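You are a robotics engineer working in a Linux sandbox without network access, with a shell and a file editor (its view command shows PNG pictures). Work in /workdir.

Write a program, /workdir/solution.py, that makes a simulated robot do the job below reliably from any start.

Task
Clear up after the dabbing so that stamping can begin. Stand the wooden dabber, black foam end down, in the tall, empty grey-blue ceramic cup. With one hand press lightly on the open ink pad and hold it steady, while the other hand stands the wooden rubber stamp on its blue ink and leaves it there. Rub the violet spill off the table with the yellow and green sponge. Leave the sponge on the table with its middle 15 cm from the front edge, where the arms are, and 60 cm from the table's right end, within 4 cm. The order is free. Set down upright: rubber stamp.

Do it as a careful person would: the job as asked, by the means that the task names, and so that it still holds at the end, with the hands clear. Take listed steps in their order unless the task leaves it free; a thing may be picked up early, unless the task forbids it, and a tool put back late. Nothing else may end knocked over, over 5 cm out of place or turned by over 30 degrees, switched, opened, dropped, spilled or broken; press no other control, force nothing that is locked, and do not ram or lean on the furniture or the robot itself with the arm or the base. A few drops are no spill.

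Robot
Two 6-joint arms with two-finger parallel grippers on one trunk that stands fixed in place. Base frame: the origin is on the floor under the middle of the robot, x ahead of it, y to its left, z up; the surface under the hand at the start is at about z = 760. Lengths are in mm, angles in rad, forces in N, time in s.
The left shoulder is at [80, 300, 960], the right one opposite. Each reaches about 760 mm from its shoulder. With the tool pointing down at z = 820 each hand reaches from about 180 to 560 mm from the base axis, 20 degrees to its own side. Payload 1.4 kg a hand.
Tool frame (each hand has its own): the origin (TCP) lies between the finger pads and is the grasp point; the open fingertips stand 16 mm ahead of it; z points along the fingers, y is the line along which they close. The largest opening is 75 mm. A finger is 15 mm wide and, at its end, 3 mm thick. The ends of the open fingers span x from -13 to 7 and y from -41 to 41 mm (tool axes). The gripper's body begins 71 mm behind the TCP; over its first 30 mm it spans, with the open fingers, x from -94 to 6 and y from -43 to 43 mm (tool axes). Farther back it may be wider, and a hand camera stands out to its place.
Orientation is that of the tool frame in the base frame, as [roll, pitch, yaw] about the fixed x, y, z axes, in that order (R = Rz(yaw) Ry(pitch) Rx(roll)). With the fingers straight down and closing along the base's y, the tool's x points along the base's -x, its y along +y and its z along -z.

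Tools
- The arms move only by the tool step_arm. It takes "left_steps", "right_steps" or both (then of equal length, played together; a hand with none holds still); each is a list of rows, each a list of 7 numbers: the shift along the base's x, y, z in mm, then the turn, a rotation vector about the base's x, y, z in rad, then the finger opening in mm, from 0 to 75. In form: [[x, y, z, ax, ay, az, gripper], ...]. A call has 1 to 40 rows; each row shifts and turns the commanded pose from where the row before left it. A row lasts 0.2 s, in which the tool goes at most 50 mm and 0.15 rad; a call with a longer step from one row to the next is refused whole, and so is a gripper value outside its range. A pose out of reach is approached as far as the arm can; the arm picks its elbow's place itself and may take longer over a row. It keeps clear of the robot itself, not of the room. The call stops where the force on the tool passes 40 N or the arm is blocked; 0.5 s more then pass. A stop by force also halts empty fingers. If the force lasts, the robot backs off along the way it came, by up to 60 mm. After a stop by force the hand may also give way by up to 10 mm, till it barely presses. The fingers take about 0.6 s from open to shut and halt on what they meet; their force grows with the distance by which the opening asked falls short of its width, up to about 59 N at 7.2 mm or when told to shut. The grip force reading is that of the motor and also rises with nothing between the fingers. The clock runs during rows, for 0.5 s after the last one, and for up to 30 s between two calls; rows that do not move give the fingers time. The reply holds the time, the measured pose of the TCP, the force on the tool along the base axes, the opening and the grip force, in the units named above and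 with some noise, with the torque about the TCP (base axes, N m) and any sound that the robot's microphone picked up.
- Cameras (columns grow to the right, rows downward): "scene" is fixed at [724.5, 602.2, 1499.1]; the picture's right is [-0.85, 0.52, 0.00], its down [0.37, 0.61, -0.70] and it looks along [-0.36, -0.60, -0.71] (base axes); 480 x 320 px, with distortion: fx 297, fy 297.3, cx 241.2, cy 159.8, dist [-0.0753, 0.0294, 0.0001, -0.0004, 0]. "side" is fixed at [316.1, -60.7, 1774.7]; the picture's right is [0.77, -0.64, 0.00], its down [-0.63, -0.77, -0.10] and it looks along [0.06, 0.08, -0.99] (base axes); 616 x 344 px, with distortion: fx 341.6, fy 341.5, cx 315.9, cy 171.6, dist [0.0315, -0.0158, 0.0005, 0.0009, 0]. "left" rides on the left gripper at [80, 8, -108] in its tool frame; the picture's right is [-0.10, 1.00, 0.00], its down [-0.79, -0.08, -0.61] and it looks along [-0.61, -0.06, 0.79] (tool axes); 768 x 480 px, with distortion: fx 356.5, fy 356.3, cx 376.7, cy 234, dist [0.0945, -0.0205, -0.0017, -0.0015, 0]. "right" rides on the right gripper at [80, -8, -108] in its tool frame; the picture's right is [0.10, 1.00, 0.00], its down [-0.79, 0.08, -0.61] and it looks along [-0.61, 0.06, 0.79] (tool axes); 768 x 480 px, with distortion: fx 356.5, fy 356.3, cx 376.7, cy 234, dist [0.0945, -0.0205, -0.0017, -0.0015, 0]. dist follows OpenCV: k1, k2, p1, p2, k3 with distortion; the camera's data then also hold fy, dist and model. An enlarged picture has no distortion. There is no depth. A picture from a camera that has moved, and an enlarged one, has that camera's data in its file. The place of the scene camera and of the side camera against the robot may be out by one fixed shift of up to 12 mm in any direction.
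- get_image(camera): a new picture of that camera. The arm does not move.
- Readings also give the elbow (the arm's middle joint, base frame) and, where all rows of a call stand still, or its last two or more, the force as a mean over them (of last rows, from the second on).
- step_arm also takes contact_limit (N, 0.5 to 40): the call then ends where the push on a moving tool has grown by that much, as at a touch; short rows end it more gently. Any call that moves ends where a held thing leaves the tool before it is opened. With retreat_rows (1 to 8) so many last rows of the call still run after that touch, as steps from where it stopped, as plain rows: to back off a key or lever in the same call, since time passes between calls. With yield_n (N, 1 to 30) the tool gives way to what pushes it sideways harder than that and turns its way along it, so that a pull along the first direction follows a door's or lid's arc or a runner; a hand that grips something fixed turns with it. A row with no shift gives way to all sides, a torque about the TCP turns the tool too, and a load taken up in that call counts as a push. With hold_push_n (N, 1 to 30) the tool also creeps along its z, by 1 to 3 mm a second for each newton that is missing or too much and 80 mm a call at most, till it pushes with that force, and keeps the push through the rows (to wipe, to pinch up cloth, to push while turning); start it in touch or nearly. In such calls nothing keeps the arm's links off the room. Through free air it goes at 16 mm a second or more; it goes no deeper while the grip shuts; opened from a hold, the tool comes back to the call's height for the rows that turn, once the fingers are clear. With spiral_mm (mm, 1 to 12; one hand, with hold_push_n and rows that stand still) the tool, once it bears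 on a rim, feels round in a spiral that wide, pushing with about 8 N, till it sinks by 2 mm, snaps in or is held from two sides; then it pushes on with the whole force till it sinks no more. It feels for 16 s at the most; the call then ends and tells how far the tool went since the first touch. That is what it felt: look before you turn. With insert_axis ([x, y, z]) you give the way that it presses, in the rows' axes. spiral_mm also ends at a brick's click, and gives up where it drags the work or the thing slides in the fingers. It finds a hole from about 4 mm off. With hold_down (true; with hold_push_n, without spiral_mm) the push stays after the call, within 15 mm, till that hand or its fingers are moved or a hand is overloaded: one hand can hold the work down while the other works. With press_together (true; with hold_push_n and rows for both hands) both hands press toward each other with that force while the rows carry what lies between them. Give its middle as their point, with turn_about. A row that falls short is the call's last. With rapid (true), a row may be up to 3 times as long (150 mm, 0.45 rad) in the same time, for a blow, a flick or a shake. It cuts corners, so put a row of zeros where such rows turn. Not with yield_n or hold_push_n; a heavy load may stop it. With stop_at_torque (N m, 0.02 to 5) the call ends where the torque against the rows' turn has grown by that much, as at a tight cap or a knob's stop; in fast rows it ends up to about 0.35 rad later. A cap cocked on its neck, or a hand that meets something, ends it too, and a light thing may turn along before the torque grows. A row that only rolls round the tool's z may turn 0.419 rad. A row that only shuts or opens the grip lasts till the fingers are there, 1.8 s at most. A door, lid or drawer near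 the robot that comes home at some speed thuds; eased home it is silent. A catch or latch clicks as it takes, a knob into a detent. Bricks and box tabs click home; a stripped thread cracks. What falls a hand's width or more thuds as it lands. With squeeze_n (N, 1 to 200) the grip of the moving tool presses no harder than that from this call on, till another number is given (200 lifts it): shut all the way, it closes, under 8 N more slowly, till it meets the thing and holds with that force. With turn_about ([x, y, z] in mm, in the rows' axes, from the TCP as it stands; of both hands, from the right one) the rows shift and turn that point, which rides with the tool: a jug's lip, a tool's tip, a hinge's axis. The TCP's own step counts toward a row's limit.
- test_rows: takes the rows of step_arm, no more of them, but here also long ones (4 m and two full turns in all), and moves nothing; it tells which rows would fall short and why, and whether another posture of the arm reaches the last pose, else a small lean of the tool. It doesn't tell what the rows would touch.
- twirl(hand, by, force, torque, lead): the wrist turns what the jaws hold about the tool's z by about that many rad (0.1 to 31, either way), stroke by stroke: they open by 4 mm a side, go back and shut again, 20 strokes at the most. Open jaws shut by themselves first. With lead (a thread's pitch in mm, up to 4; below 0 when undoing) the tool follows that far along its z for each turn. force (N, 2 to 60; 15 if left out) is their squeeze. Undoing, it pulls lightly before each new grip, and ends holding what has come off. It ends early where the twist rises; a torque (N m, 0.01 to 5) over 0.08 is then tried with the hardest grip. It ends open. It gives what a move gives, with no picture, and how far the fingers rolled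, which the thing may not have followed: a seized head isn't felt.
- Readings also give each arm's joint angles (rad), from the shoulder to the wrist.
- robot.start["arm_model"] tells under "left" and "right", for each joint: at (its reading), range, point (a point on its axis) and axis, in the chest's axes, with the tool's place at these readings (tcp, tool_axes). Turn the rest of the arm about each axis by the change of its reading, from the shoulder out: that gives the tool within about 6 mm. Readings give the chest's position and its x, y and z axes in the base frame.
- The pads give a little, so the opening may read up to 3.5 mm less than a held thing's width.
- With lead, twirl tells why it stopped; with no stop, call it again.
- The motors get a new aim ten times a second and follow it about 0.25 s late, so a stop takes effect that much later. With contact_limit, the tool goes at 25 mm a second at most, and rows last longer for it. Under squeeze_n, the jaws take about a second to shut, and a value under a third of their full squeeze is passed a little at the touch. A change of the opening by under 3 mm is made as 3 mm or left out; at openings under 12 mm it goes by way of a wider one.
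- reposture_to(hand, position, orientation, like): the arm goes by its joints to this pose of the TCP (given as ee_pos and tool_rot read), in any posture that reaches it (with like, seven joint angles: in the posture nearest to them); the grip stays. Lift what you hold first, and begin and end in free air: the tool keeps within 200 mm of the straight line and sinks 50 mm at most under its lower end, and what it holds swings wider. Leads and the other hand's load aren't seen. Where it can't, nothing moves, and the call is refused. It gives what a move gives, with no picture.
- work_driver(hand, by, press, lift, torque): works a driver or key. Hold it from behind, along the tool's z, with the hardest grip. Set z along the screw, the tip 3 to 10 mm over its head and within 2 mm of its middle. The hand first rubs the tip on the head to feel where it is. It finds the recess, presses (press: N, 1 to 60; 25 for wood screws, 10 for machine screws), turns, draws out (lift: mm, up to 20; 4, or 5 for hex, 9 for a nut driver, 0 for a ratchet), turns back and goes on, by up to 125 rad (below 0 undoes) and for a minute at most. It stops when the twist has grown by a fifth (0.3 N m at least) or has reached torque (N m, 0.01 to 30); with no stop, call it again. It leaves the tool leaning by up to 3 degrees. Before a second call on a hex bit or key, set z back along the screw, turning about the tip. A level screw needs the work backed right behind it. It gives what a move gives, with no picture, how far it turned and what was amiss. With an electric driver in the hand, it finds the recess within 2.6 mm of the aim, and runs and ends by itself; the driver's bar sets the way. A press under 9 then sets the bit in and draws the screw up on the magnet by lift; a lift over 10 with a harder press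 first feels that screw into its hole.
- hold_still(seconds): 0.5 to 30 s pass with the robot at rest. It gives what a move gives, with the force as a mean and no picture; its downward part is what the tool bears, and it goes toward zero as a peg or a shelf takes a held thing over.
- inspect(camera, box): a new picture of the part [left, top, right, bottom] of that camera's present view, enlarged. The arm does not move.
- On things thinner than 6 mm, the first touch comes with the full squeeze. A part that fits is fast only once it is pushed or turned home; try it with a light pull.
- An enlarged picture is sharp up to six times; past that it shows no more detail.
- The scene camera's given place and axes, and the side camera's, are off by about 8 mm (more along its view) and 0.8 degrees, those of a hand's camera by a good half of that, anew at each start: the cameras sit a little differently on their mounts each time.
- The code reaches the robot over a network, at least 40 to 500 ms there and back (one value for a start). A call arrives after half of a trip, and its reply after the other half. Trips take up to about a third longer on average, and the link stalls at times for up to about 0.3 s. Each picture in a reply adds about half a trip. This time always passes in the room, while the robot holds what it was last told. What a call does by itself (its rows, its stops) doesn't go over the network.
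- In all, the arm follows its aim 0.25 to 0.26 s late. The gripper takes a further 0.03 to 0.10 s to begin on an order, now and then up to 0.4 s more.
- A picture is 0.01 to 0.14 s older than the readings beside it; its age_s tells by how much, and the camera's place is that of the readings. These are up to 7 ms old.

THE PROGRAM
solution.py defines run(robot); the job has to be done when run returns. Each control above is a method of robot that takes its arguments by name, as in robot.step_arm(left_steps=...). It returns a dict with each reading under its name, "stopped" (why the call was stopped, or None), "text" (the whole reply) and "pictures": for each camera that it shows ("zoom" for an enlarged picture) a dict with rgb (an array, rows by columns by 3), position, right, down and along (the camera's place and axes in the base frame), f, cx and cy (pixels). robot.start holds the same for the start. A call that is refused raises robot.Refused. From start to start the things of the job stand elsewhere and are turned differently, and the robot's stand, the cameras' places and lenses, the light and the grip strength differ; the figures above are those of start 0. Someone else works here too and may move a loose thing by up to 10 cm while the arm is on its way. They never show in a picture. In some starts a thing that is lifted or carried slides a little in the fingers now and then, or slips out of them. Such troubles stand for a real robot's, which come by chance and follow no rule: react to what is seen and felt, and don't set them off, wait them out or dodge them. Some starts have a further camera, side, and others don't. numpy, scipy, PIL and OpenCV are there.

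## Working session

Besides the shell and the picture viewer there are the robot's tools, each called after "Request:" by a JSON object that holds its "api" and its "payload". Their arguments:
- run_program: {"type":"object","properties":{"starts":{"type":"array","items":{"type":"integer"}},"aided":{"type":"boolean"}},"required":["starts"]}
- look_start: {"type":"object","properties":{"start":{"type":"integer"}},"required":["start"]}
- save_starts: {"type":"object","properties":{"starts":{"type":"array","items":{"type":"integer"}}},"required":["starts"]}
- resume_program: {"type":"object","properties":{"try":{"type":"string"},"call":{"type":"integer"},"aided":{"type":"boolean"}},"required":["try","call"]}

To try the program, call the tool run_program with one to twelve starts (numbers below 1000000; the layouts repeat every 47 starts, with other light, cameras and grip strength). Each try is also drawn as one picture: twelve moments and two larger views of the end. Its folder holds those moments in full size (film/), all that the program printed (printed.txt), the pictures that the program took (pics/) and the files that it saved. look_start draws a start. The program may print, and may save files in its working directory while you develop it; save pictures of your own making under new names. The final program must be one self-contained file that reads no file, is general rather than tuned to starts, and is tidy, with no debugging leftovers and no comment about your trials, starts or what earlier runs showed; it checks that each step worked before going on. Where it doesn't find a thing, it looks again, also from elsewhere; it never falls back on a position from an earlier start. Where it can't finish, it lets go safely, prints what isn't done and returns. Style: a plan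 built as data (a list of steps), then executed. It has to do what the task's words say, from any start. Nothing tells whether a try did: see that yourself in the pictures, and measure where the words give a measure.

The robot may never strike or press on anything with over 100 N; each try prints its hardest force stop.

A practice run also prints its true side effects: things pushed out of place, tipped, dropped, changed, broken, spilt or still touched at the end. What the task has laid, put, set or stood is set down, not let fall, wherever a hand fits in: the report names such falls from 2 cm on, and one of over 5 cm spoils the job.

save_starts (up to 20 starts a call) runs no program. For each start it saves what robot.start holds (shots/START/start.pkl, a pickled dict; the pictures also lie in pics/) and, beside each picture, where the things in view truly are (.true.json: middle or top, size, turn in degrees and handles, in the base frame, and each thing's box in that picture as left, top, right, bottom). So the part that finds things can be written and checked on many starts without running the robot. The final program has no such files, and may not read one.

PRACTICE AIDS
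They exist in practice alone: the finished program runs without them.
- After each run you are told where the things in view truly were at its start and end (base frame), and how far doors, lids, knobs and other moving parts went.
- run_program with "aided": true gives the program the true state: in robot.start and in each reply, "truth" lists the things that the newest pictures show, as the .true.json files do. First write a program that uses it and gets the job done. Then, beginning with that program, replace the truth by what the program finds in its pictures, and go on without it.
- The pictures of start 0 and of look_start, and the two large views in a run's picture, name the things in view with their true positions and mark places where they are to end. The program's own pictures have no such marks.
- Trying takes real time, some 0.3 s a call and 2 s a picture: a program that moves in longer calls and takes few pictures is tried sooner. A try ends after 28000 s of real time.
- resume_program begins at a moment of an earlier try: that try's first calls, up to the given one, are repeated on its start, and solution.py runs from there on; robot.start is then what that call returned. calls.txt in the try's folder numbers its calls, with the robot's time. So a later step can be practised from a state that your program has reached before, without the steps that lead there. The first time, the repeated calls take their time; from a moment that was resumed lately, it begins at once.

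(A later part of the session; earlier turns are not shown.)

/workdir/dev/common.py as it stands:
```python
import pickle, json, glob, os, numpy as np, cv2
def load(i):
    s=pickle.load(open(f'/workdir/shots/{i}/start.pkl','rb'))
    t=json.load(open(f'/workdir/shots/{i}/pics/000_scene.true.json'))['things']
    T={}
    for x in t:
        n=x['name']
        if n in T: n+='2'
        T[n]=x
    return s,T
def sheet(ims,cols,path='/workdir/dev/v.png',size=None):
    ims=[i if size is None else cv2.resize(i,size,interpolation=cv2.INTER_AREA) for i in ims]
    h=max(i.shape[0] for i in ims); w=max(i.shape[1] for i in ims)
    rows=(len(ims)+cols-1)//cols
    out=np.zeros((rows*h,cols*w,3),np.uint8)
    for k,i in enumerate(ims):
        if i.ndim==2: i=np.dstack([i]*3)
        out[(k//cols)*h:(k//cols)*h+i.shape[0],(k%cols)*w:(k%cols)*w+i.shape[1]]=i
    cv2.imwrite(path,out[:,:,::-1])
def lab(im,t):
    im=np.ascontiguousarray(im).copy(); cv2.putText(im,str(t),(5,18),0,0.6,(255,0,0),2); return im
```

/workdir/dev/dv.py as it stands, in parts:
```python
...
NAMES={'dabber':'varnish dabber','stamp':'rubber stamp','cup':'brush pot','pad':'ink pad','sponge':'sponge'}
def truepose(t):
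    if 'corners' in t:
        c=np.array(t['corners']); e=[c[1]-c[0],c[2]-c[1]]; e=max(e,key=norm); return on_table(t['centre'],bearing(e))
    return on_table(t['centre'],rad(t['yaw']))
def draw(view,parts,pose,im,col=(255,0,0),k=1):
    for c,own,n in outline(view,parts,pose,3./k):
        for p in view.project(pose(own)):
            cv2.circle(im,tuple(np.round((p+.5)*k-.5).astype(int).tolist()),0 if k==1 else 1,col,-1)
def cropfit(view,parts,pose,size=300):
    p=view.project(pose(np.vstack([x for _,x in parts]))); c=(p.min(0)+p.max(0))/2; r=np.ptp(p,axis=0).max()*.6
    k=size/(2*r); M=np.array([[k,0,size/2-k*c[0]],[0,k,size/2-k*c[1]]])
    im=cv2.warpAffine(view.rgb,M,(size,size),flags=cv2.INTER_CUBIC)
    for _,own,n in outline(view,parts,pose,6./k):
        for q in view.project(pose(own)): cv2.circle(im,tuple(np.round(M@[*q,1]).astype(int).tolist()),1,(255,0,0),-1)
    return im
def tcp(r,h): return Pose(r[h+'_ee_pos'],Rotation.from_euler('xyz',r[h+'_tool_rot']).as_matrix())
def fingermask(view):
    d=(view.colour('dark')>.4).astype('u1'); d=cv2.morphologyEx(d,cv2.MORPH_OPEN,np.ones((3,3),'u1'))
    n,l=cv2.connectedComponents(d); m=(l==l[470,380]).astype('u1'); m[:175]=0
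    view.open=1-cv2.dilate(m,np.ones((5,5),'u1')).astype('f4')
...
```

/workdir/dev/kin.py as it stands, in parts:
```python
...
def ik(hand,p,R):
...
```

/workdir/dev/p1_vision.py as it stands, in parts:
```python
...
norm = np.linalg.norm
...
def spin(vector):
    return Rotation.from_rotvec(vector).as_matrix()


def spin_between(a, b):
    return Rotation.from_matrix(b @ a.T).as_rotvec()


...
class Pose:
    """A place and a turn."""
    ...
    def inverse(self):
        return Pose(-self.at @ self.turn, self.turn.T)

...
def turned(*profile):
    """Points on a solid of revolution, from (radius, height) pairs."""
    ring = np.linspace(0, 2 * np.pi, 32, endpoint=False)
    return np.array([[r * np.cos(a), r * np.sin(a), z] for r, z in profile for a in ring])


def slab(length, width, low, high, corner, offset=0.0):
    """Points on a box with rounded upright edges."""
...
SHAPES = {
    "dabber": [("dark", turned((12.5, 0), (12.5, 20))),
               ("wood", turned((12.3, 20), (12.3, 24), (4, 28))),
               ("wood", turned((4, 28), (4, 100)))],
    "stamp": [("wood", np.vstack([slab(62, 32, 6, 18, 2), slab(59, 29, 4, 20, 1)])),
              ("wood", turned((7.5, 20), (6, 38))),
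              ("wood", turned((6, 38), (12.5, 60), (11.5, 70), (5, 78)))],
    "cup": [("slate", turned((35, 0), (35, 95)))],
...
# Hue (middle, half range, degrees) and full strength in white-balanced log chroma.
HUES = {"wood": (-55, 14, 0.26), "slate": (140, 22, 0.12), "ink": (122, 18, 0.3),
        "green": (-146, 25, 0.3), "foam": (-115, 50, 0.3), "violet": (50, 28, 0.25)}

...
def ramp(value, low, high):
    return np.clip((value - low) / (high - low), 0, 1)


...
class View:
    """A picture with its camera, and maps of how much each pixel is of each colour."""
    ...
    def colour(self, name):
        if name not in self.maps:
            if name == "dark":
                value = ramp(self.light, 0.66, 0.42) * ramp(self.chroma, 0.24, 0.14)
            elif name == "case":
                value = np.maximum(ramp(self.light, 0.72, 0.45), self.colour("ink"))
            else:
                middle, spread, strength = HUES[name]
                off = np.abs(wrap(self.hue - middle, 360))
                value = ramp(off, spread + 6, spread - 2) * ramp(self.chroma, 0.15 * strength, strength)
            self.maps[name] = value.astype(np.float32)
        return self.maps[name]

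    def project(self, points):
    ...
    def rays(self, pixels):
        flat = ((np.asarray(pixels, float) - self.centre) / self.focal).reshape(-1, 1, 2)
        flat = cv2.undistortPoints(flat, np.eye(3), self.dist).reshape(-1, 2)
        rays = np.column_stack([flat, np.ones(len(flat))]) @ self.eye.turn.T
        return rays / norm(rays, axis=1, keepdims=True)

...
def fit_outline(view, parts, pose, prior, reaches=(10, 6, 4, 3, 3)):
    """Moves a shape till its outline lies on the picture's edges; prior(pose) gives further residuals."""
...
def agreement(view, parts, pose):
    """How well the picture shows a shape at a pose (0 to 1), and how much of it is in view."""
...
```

View /workdir/dev/v.png

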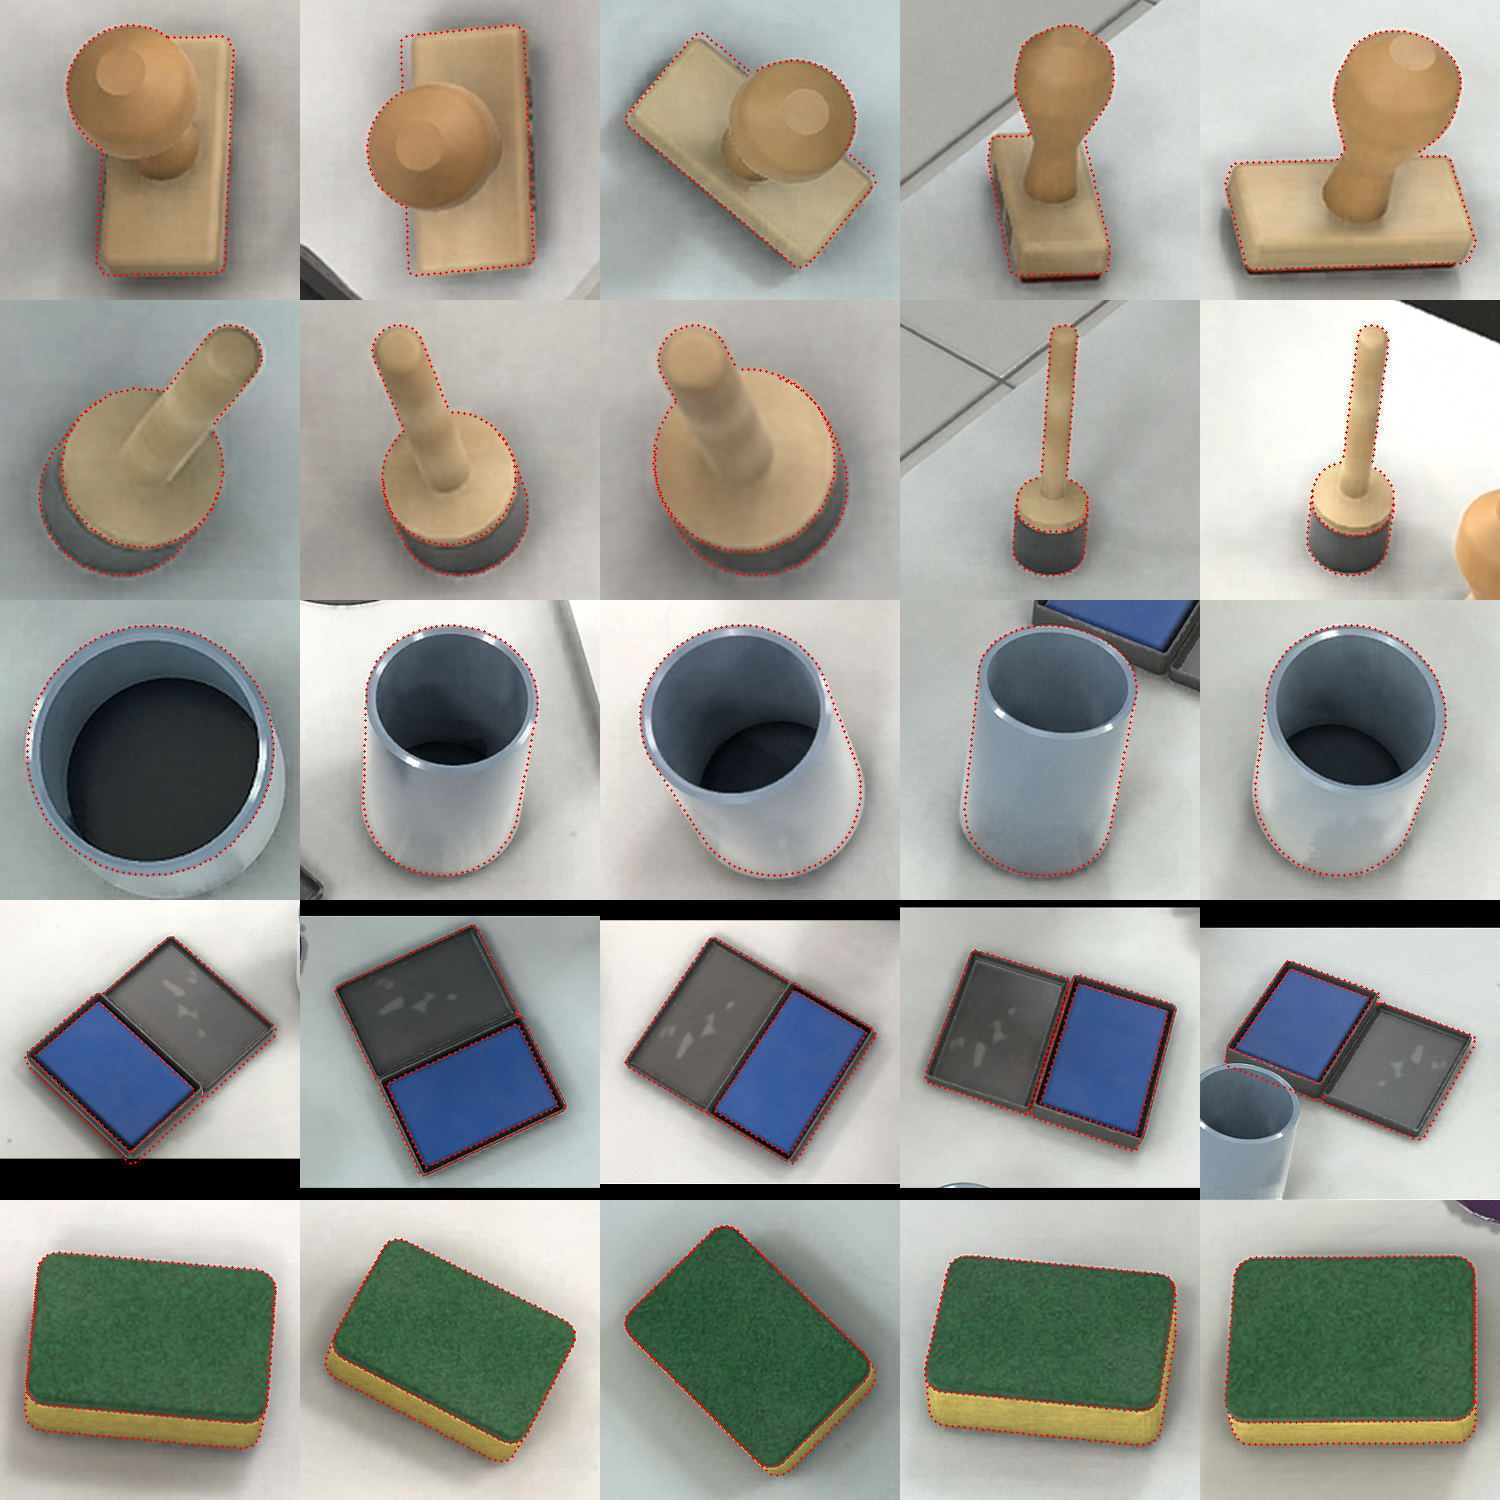

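```bash
cd /workdir/dev; python3 - <<'E'
import re
s=open('p1_vision.py').read()
s=s.replace('''HUES = {"wood": (-55, 14, 0.26), "slate": (140, 22, 0.12), "ink": (122, 18, 0.3),
        "green": (-146, 25, 0.3), "foam": (-115, 50, 0.3), "violet": (50, 28, 0.25)}''','''HUES = {"wood": (-55, 14, 0.19), "slate": (140, 22, 0.08), "ink": (122, 18, 0.22),
        "green": (-146, 25, 0.15), "foam": (-115, 50, 0.15), "violet": (50, 28, 0.12)}''')
s=s.replace("ramp(self.chroma, 0.15 * strength, strength)","ramp(self.chroma * self.light, 0.2 * strength, strength)")
s=s.replace('''("dark", turned((12.5, 0), (12.5, 20))),
               ("wood", turned((12.3, 20), (12.3, 24), (4, 28))),
               ("wood", turned((4, 28), (4, 100)))''','''("dark", turned((12.5, 0), (12.5, 20.5))),
               ("wood", turned((12.2, 20.5), (12.2, 24.5), (4.2, 28))),
               ("wood", turned((4.2, 28), (4.2, 100)))''')
s=s.replace('''slab(62, 32, 6, 18, 2), slab(59, 29, 4, 20, 1)''','''slab(62, 32, 6, 16, 2), slab(59, 29, 4, 18, 1)''')
s=s.replace('''turned((7.5, 20), (6, 38))''','''turned((8.5, 18), (7, 36))''').replace('''turned((6, 38), (12.5, 60), (11.5, 70), (5, 78))''','''turned((7, 36), (15, 56), (15.7, 62), (14.5, 70), (7, 78))''')
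open('p1_vision.py','w').write(s)
E
cat > t3.py <<'E'
from dv import *
L=pickle.load(open('../runs/007_start9/log.pkl','rb')); s,T=load(9)
ims=[]
for tag,r,P,_ in [x for x in L if x[0] in('view','park')][::4]:
    v=View(P); fingermask(v); im=v.rgb.copy(); im[v.open<.5]//=2
    for n in SHAPES: draw(v,SHAPES[n],truepose(T[NAMES[n]]),im)
    ims.append(im)
sheet(ims,3,size=(576,360))
E
python3 t3.py
```

```text
(no output)
```

View /workdir/dev/v.png

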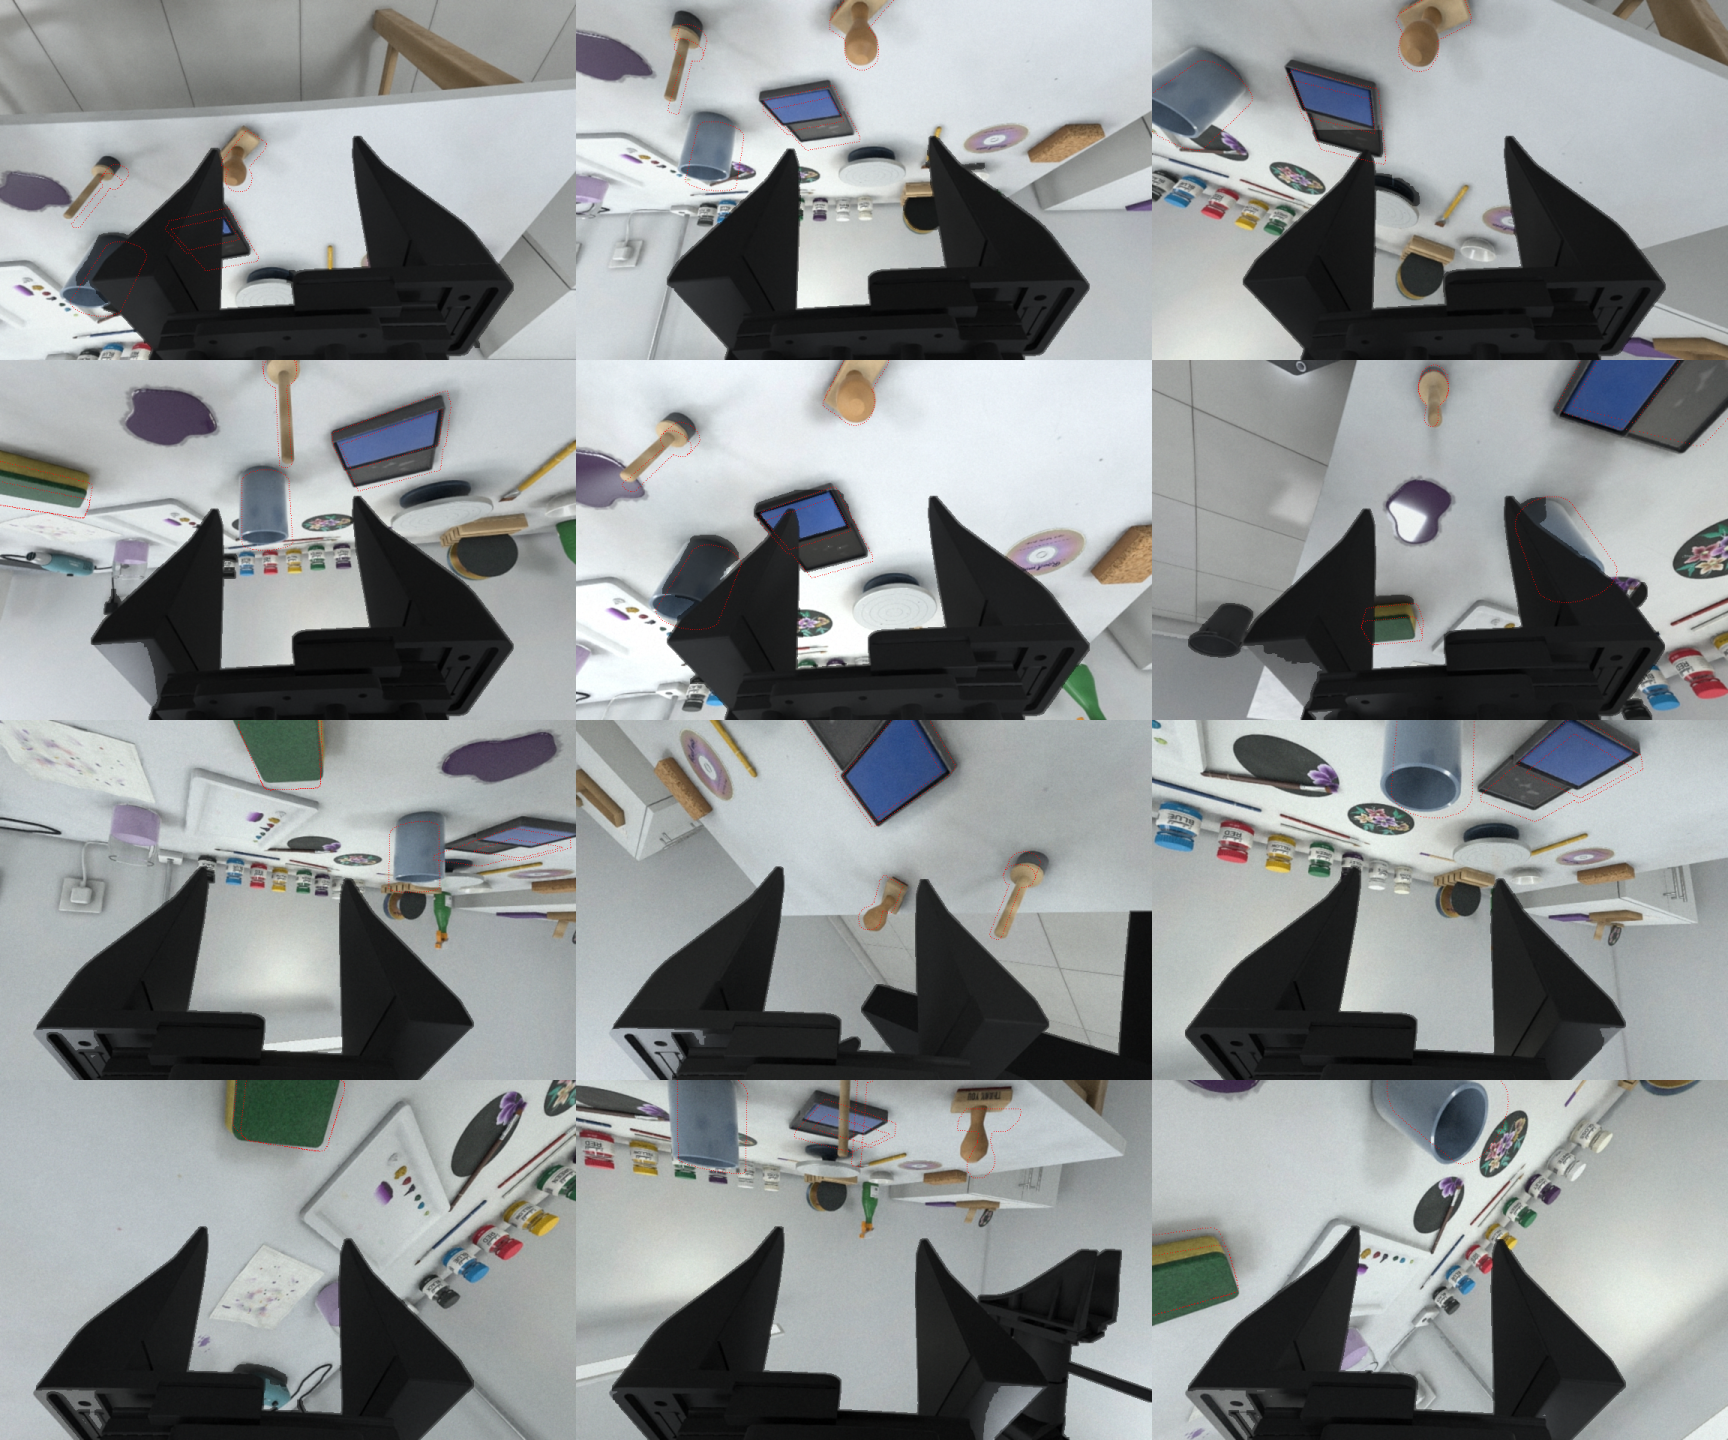

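```bash
cd /workdir/dev; cat > t4.py <<'E'
from dv import *
res={}
for h in('left','right'):
    rows=[]; tips=[]
    for i in range(47):
        s,T=load(i); v=View(s['pictures'][h]); H=tcp(s,h); v.eye=H.inverse()*v.eye
        d=(v.light<.5)&(v.chroma<.16); d=cv2.morphologyEx(d.astype('u1'),cv2.MORPH_OPEN,np.ones((2,2),'u1'))
        n,l=cv2.connectedComponents(d); m=l==l[470,380]
        out=[]; tp=[]
        for sg in(-1,1):
            t=v.project([7,sg*39,16]); x0=int(t[0])
            sub=m[140:260,x0-30:x0+30]; ys=np.where(sub.any(1))[0]; y0=ys[0]; xt=np.where(sub[y0+3])[0].mean()+x0-30; y0+=140
            tp+=[xt,y0]
            for dy in (3,6,10,20,30,45,60,80,100,120,140,160):
                y=y0+dy; x=int(xt+sg*dy*.3)
                if not m[y,x]: out+=[np.nan]*4; continue
                a=x
                while a>0 and m[y,a]: a-=1
                b=x
                while b<767 and m[y,b]: b+=1
                inner,outer=(b-.5,a+.5) if sg<0 else (a+.5,b-.5)
                r=v.rays([[inner,y],[outer,y]])
                pi=v.eye.at+r[0]*(sg*37.5-v.eye.at[1])/r[0,1]; po=v.eye.at+r[1]*(7-v.eye.at[0])/r[1,0]
                out+=[inner,y,outer,y]
        rows.append(out); tips.append(tp)
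    tips=np.array(tips); print(h,'tips',np.median(tips,0),tips.std(0).round(1),'proj',v.project([[7,-39,16],[7,39,16],[-13,-39,16],[-13,39,16]]).round(1).tolist())
    M=np.array(rows).reshape(47,2,12,2,2)
    off=tips.reshape(47,2,2)-tips.reshape(47,2,2).mean(0)
    M=np.nanmedian(M-off[:,:,None,None,:],0)
    for k,sg in enumerate((-1,1)):
        for j in range(12):
            r=v.rays(M[k,j]); pi=v.eye.at+r[0]*(sg*37.5-v.eye.at[1])/r[0,1]; po=v.eye.at+r[1]*(7-v.eye.at[0])/r[1,0]
            print(sg,M[k,j].round(0).ravel(),'inner',pi.round(1),'outer',po.round(1))
E
python3 t4.py
```

```text
left tips [280.5 201.  475.5 184. ] [10.6 15.7  8.8 12.7] proj [[275.5, 197.0], [470.9, 180.5], [288.1, 235.9], [467.8, 221.9]]
-1 [284. 203. 274. 203.] inner [  2.4 -37.5  18.8] outer [  7.  -38.6  11.8]
-1 [285. 206. 272. 206.] inner [  0.9 -37.5  18.9] outer [  7.  -38.9   9.7]
-1 [286. 210. 269. 210.] inner [ -1.4 -37.5  19.2] outer [  7.  -39.4   7. ]
-1 [289. 220. 262. 220.] inner [ -6.5 -37.5  19.1] outer [  7.  -40.5   0.5]
-1 [290. 230. 255. 230.] inner [ -9.7 -37.5  16.1] outer [  7.  -41.6  -5.5]
-1 [290. 245. 242. 245.] inner [-14.2 -37.5  11.3] outer [  7.  -43.5 -13.7]
-1 [291. 260. 226. 260.] inner [-18.8 -37.5   6.7] outer [  7.  -46.5 -20.9]
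-1 [290. 280. 205. 280.] inner [-23.6 -37.5  -0.4] outer [  7.  -50.  -29.5]
-1 [290. 300. 180. 300.] inner [-28.4 -37.5  -7.3] outer [  7.  -53.9 -37. ]
-1 [289. 320. 159. 320.] inner [-33.  -37.5 -13.8] outer [  7.  -56.7 -43.8]
-1 [289. 340. 138. 340.] inner [-37.4 -37.5 -20.1] outer [  7.  -58.9 -49.8]
-1 [288. 360. 122. 360.] inner [-41.8 -37.5 -26.1] outer [  7.  -59.6 -55.3]
1 [473. 187. 482. 187.] inner [ 9.9 37.5  5.9] outer [ 7.  41.9 10.1]
1 [473. 190. 485. 190.] inner [ 8.9 37.5  5.6] outer [ 7.  42.5  7.9]
1 [472. 194. 488. 194.] inner [ 7.  37.5  5.8] outer [ 7.  42.9  4.9]
1 [472. 204. 496. 204.] inner [ 3.  37.5  5.3] outer [ 7.  43.9 -1.9]
1 [472. 214. 505. 214.] inner [-0.8 37.5  4.1] outer [ 7.  45.2 -8.3]
1 [474. 229. 521. 229.] inner [-4.4 37.5 -0.6] outer [  7.   47.7 -17. ]
1 [476. 244. 540. 244.] inner [-7.9 37.5 -5.1] outer [  7.   50.8 -24.8]
1 [478. 264. 567. 264.] inner [-12.8  37.5 -10.8] outer [  7.   54.6 -33.9]
1 [482. 284. 594. 284.] inner [-16.4  37.5 -17.4] outer [  7.   57.9 -41.7]
1 [485. 304. 619. 304.] inner [-19.9  37.5 -23.6] outer [  7.   60.2 -48.4]
1 [488. 324. 637. 324.] inner [-23.9  37.5 -29. ] outer [  7.   60.8 -54.3]
1 [492. 344. 653. 344.] inner [-27.2  37.5 -34.6] outer [  7.   61.1 -59.5]
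right tips [278.5 184.  472.5 201. ] [ 9.  12.2  7.7 14.7] proj [[277.4, 182.6], [472.3, 199.3], [281.0, 223.7], [460.2, 237.7]]
-1 [282. 187. 273. 187.] inner [  4.5 -37.5  17.3] outer [  7.  -39.8  12.7]
-1 [283. 190. 270. 190.] inner [  2.9 -37.5  17.7] outer [  7.  -40.4  10.4]
-1 [283. 194. 267. 194.] inner [  1.3 -37.5  17.2] outer [  7.  -40.8   7.4]
-1 [284. 204. 259. 204.] inner [ -3.7 -37.5  17.6] outer [  7.  -42.1   0.4]
-1 [283. 214. 250. 214.] inner [ -6.7 -37.5  14.6] outer [  7.  -43.3  -6.1]
-1 [281. 229. 234. 229.] inner [-11.2 -37.5  10.3] outer [  7.  -45.8 -14.9]
-1 [279. 244. 215. 244.] inner [-15.1 -37.5   5.2] outer [  7.  -49.  -22.9]
-1 [277. 264. 188. 264.] inner [-20.4 -37.5  -1. ] outer [  7.  -52.8 -32.1]
-1 [273. 284. 162. 284.] inner [-24.3 -37.5  -8.3] outer [  7.  -56.  -40.1]
-1 [270. 304. 135. 304.] inner [-28.1 -37.5 -15.1] outer [  7.  -58.9 -47. ]
-1 [266. 324. 116. 324.] inner [-31.7 -37.5 -21.6] outer [  7.  -59.8 -52.9]
-1 [263. 344.  99. 344.] inner [-35.3 -37.5 -27.7] outer [  7.  -60.2 -58.2]
1 [468. 203. 478. 203.] inner [ 5.8 37.5 14.9] outer [ 7.  41.  13.6]
1 [468. 206. 480. 206.] inner [ 4.7 37.5 14.4] outer [ 7.  41.3 11.5]
1 [466. 210. 483. 210.] inner [ 2.5 37.5 14.7] outer [ 7.  41.8  8.7]
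1 [463. 220. 490. 220.] inner [-2.5 37.5 14.6] outer [ 7.  42.9  2.1]
1 [463. 230. 497. 230.] inner [-5.5 37.5 11.7] outer [ 7.  43.9 -4. ]
1 [463. 245. 509. 245.] inner [-9.5 37.5  6.6] outer [  7.   45.8 -12.3]
1 [462. 260. 526. 260.] inner [-13.8  37.5   2.2] outer [  7.   49.  -19.6]
1 [462. 280. 547. 280.] inner [-19.   37.5  -4.3] outer [  7.   52.6 -28.3]
1 [463. 300. 569. 300.] inner [-23.5  37.5 -10.9] outer [  7.  56. -36.]
1 [463. 320. 592. 320.] inner [-27.9  37.5 -17.2] outer [  7.   59.  -42.8]
1 [464. 340. 614. 340.] inner [-32.2  37.5 -23.3] outer [  7.   61.8 -48.9]
1 [465. 360. 634. 360.] inner [-35.8  37.5 -29.4] outer [  7.   63.4 -54.5]
```

```bash
cd /workdir/dev; cat >> p1_vision.py <<'E'


# ---------------------------------------------------------------- the fingers in a hand's picture

# Sections of a finger along the tool's z: (z, far side in x, thickness).
FINGER = [(15.5, -5, 2.5), (5, -14.5, 4.0), (-14, -27.5, 7.7), (-35, -41, 17.3), (-52, -52, 22.3)]


def finger_parts(opening):
    parts = []
    for sign in (-1, 1):
        sections = [[[7, sign * opening / 2, z], [7, sign * (opening / 2 + thick), z],
                     [far, sign * opening / 2, z]] for z, far, thick in FINGER]
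        parts += [("dark", np.array(a + b, float)) for a, b in zip(sections, sections[1:])]
    return parts


def hide(view, parts, pose, border=3):
    """Marks what a shape covers as not seen."""
    for _, points in parts:
        hull = cv2.convexHull(np.round(view.project(pose(points))).astype(np.int32))
        cv2.fillConvexPoly(view.open, hull, 0.0)
        cv2.polylines(view.open, [hull], True, 0.0, 2 * border)


def measure_mount(view, tool, opening):
    """Where a hand's camera sits on the tool, judged from the fingers; None if they are not clear."""
    parts = finger_parts(opening)
    view.open[int(0.7 * view.size[1]):] = 0

    def prior(pose):
        return np.append(spin_between(tool.turn, pose.turn) / 0.003, (pose.at - tool.at) / 12)

    pose = fit_outline(view, parts, tool, prior, (30, 20, 12, 8, 5, 3, 3))
    if agreement(view, parts, pose)[0] < 0.5 or norm(pose.at - tool.at) > 15:
        return None
    return pose.inverse() * view.eye
E
cat > t5.py <<'E'
from dv import *
ims=[]
for h in('left','right'):
    E=[]
    for i in range(47):
        s,T=load(i); v=View(s['pictures'][h]); H=tcp(s,h)
        m=measure_mount(v,H,s[h+'_grip_width'])
        if m is None: print('fail',h,i); continue
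        p=v.eye*m.inverse(); d=H.inverse()*p
        E.append([*d.at,*np.degrees(spin_between(np.eye(3),d.turn)),agreement(v,finger_parts(74.9),p)[0]])
        if i in(0,5,22): ims.append(cropfit(v,finger_parts(74.9),p,700)[150:520])
    E=np.array(E); print(h,'mean',E.mean(0).round(2),'std',E.std(0).round(2),'max',np.abs(E).max(0).round(1),E[:,6].min())
sheet(ims,2)
E
python3 t5.py
```

```text
fail left 29
left mean [-0.36  0.1  -1.26  0.04 -0.08 -0.02  0.95] std [4.14 3.2  4.79 0.18 0.07 0.11 0.04] max [ 9.6  8.6 13.3  0.4  0.2  0.3  1. ] 0.8439129590988159
fail right 18
right mean [-1.4  -0.78  0.34 -0.03 -0.08  0.03  0.97] std [3.65 3.38 3.8  0.13 0.06 0.08 0.02] max [8.5 9.9 9.9 0.3 0.2 0.2 1. ] 0.9167068600654602
```

View /workdir/dev/v.png

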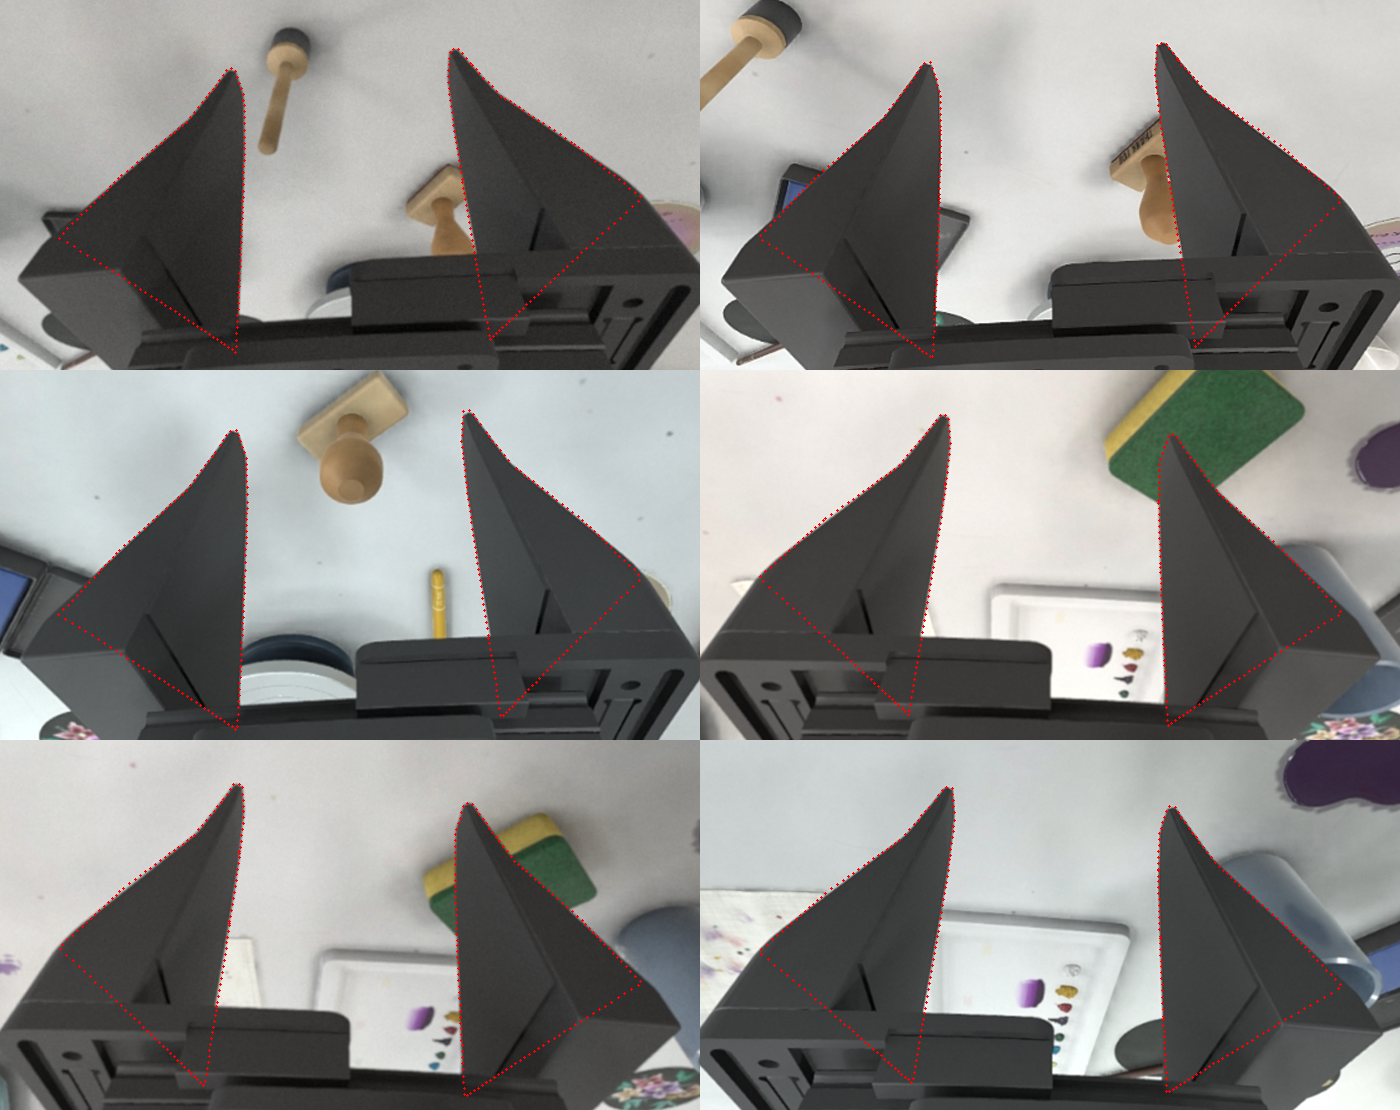

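```bash
cd /workdir/dev; sed -i 's/norm(pose.at - tool.at) > 15/norm(pose.at - tool.at) > 24/' p1_vision.py; cat >> dv.py <<'E'
def handview(P,r,h,mount):
    v=View(P); H=tcp(r,h); v.eye=H*mount
    hide(v,finger_parts(r[h+'_grip_width']),H); v.open[335:]=0
    return v,H
def worldfit(v,H,poses):
    """true pose of the tool from all things in view"""
    items=[n for n in poses if agreement(v,SHAPES[n],poses[n])[1]>.45 and (poses[n].at-v.eye.at)@v.eye.turn[:,2]>40]
    if len(items)<2: return None
    items.sort(key=lambda n:-norm(poses[n].at-v.eye.at))
    parts=[(c,poses[n](p)) for n in items for c,p in SHAPES[n]]
    def prior(p): return np.append(spin_between(np.eye(3),p.turn)/.08,(p(H.at)-H.at)/15)
    best=None
    for w in [np.zeros(3)]+[s*.05*e for e in np.eye(3) for s in(1,-1)]:
        g=Pose(H.at-spin(w)@H.at,spin(w))
        p=fit_outline(v,parts,g,prior,(30,20,14,8,5,3,3))
        a=np.mean([agreement(v,SHAPES[n],p*poses[n])[0] for n in items])
        if best is None or a>best[0]: best=(a,p)
        if a>.85: break
    return best[0],best[1].inverse()*H,items
E
cat > t6.py <<'E'
from dv import *
import kin
out=[]
for run,st in (('007_start1',1),('007_start9',9),('007_start31',31)):
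    L=pickle.load(open(f'../runs/{run}/log.pkl','rb')); s,T=load(st)
    poses={n:truepose(T[NAMES[n]]) for n in NAMES}
    M={h:measure_mount(View(s['pictures'][h]),tcp(s,h),75) for h in('left','right')}
    for tag,r,P,_ in L:
        if tag not in('view','park'): continue
        h='left' if norm(np.array(r['left_ee_pos'])-P['position'])<150 else 'right'
        v,H=handview(P,r,h,M[h]); f=worldfit(v,H,poses)
        if f is None or f[0]<.75: continue
        q=kin.ik(h,H.at,H.turn); w=spin_between(H.turn,f[1].turn)
        out.append((st,h,q,H,f[1],f[2],f[0]))
        print(st,h[0],len(f[2]),'%.2f'%f[0],'q',q.round(1),'dp',(f[1].at-H.at).round(0),'dw',np.degrees(w).round(1),'tool',np.degrees(H.turn.T@w).round(1))
pickle.dump(out,open('err.pkl','wb'))
E
time python3 t6.py | awk 'NR%2==0'
```

```text
1 r 2 0.98 q [-0.1 -0.1  2.   1.2 -0.  -0.1] dp [12. -2. -8.] dw [ 0.5  0.4 -1.8] tool [-0.5  0.4  1.8]
1 l 5 0.76 q [-0.6 -0.1  2.   0.7  0.1 -0.2] dp [-1.  1. -1.] dw [ 1.1  0.4 -2. ] tool [0.4 0.7 2.1]
1 l 3 0.82 q [-0.6  0.1  2.2 -0.1  0.1 -0.1] dp [ 1.  5. -1.] dw [ 2.1  1.  -2.3] tool [0.9 1.8 2.5]
1 l 2 0.80 q [-0.6  0.7  1.1  1.2  0.   0.3] dp [2. 2. 1.] dw [ 0.5  0.9 -2. ] tool [0.6 0.8 2. ]
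1 l 3 0.86 q [-0.6  0.2  1.8  1.  -0.   1.8] dp [1. 1. 4.] dw [ 0.4  0.6 -1.6] tool [ 0.8 -0.3  1.5]
1 l 3 0.92 q [-0.8 -0.4  2.4  0.6  0.4 -1.7] dp [-3.  2. -3.] dw [ 1.9  1.  -2. ] tool [-1.   0.4  2.7]
1 l 3 0.86 q [-0.5  0.7  1.2  1.3 -0.   0.6] dp [2. 2. 3.] dw [ 0.4  1.4 -2.1] tool [1.2 0.9 2. ]
1 r 2 0.85 q [ 0.6  0.3  1.8  0.2 -0.1  0.1] dp [-2. -1. -1.] dw [ 0.7  0.2 -3.3] tool [ 1.9 -0.1  2.8]
1 r 2 0.77 q [ 0.8  0.2  2.   0.2  0.3 -0.3] dp [-2. -4.  0.] dw [-1.2  1.  -2.9] tool [1.8 1.5 2.3]
1 r 2 0.77 q [ 0.6  0.3  1.6  0.7  0.6 -0.8] dp [-1. -2.  0.] dw [-1.9  1.3 -2.1] tool [0.5 1.9 2.3]
1 r 2 0.79 q [ 0.2  0.6  1.3  0.7  0.2 -0.4] dp [-1.  1. -1.] dw [-0.1  1.7 -2.9] tool [0.7 1.3 3. ]
1 r 3 0.86 q [ 0.2  0.6  1.3  0.7  0.3 -0.5] dp [-1.  1. -0.] dw [ 0.3  0.9 -2.3] tool [0.6 0.3 2.3]
1 r 5 0.75 q [ 0.  -0.   2.   0.7  0.2 -0.3] dp [ 5. -2. -9.] dw [ 1.8  0.3 -1.7] tool [-0.7 -0.5  2.4]
1 r 2 0.97 q [ 0.2  0.1  2.2 -0.1  0.2 -0.1] dp [-6. -0.  1.] dw [ 1.2  0.9 -2.9] tool [1.5 0.2 2.9]
1 r 3 0.82 q [ 0.9  0.1  2.   0.3 -0.1  0.1] dp [-2. -2. -2.] dw [ 0.3  0.5 -2.3] tool [1.2 0.2 2. ]
1 r 2 0.83 q [ 0.6  0.6  1.2  0.7 -0.   0. ] dp [-4. -4. -2.] dw [ 1.6 -0.4 -2.6] tool [ 0.4 -1.2  2.8]
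9 l 4 0.81 q [-0.1 -0.1  2.1  0.7  0.  -0.1] dp [-1.  1.  4.] dw [-0.4 -1.5  2.5] tool [-0.5 -1.5 -2.4]
9 l 3 0.79 q [-0.2  0.8  0.7  1.3 -0.2  0.5] dp [-1.  1.  6.] dw [ 0.2 -0.5  2.4] tool [-1.3 -0.2 -2.1]
9 l 2 0.79 q [-0.4  0.   2.2  0.   0.3 -0.3] dp [-4.  1.  5.] dw [-1.7 -1.4  1.8] tool [-0.3 -1.4 -2.4]
9 l 4 0.81 q [ 0.   0.4  1.6  0.7 -0.5  0.7] dp [-4.  2.  4.] dw [-0.3  0.1  2.5] tool [-1.4 -0.2 -2.2]
9 r 2 0.79 q [ 0.8  0.4  1.4  1.   0.2 -1.3] dp [-5.  3.  6.] dw [ 1.6 -1.1 -2.4] tool [2.5 0.1 1.8]
9 r 3 0.93 q [ 0.7  0.9  0.8  0.9  0.3 -1.7] dp [-7.  3.  4.] dw [ 1.5 -0.7 -1.8] tool [2.  0.5 1.4]
9 r 2 0.93 q [ 0.5  0.6  1.2  0.7  0.1 -0.1] dp [-7.  4.  9.] dw [ 1.9 -1.4 -2.3] tool [ 0.8 -2.2  2.3]
9 r 3 0.78 q [ 0.1  0.6  1.3  1.1  0.1 -0.3] dp [ 5.  1. -9.] dw [ 1.8 -3.  -1.5] tool [-0.1 -3.4  1.6]
9 r 4 0.78 q [ 0.1  0.7  0.9  1.4  0.1 -0.5] dp [  7.  -1. -10.] dw [ 1.9 -1.6 -1.9] tool [-0.4 -2.4  2. ]
9 r 3 0.81 q [-0.   0.2  1.7  0.8  0.2 -0.5] dp [ 8.  2. -6.] dw [ 1.8 -2.3 -1.2] tool [ 0.2 -2.9  1.4]
9 r 2 0.88 q [0.3 0.3 1.7 0.4 0.1 1.2] dp [-10. -10.  12.] dw [ 3.9 -2.3  0.3] tool [-4.2  0.8  1.3]
31 l 3 0.79 q [-0.3 -0.7  2.5  0.6 -0.1  0.7] dp [-3.  3. -0.] dw [ 1.1  0.9 -0.3] tool [0.5 1.2 0.7]
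31 l 4 0.83 q [ 0.1  0.1  1.8  0.8 -0.2  0.4] dp [-1. -0. -0.] dw [ 0.4  0.7 -0.8] tool [0.3 0.8 0.8]
31 l 5 0.82 q [ 0.3 -0.3  2.2  0.9 -0.6  0.9] dp [-1. -1. -1.] dw [-0.1  0.9 -0.6] tool [0.9 0.6 0. ]
31 l 3 0.77 q [-0.5  0.4  1.4  0.9  0.3 -0.6] dp [-0.  3. -1.] dw [ 1.7  0.2 -0.4] tool [-1.3 -0.1  1.2]
31 l 3 0.78 q [-0.1  0.4  1.6  1.1  0.1 -0.8] dp [-1.  0.  1.] dw [ 0.9  0.9 -0.8] tool [-1.1  0.1  0.9]
31 r 3 0.96 q [ 0.7  0.9  0.7  1.   0.2 -0.3] dp [-0. -5. -1.] dw [ 0.5  1.3 -0.7] tool [-0.8  0.2  1.3]
31 r 3 0.96 q [ 0.7  0.8  1.   0.7  0.2 -0.3] dp [-1. -5. -0.] dw [ 0.4  1.4 -0.7] tool [-0.7  0.3  1.4]
31 r 3 0.86 q [ 0.8  0.7  1.   0.9 -0.4  1.2] dp [ 6. -3.  4.] dw [ 1.   3.3 -1.1] tool [1.2 3.  1.6]
31 r 3 0.80 q [ 0.5  0.   2.2  0.5 -0.  -1.4] dp [-3. -4. -5.] dw [1.7 0.4 0.1] tool [ 0.1 -1.6  0.6]
31 r 5 0.77 q [ 0.3  0.5  1.4  1.   0.1 -0.4] dp [  3.  -2. -12.] dw [ 3.1 -0.1 -0.4] tool [-2.  -2.1  1.1]
31 r 3 0.97 q [ 0.7  0.3  1.8  0.2  0.1 -0.1] dp [-3. -4.  0.] dw [ 0.4  1.5 -0. ] tool [-0.9  0.7  1. ]
real	0m51.061s
user	0m51.009s
sys	0m0.212s
```

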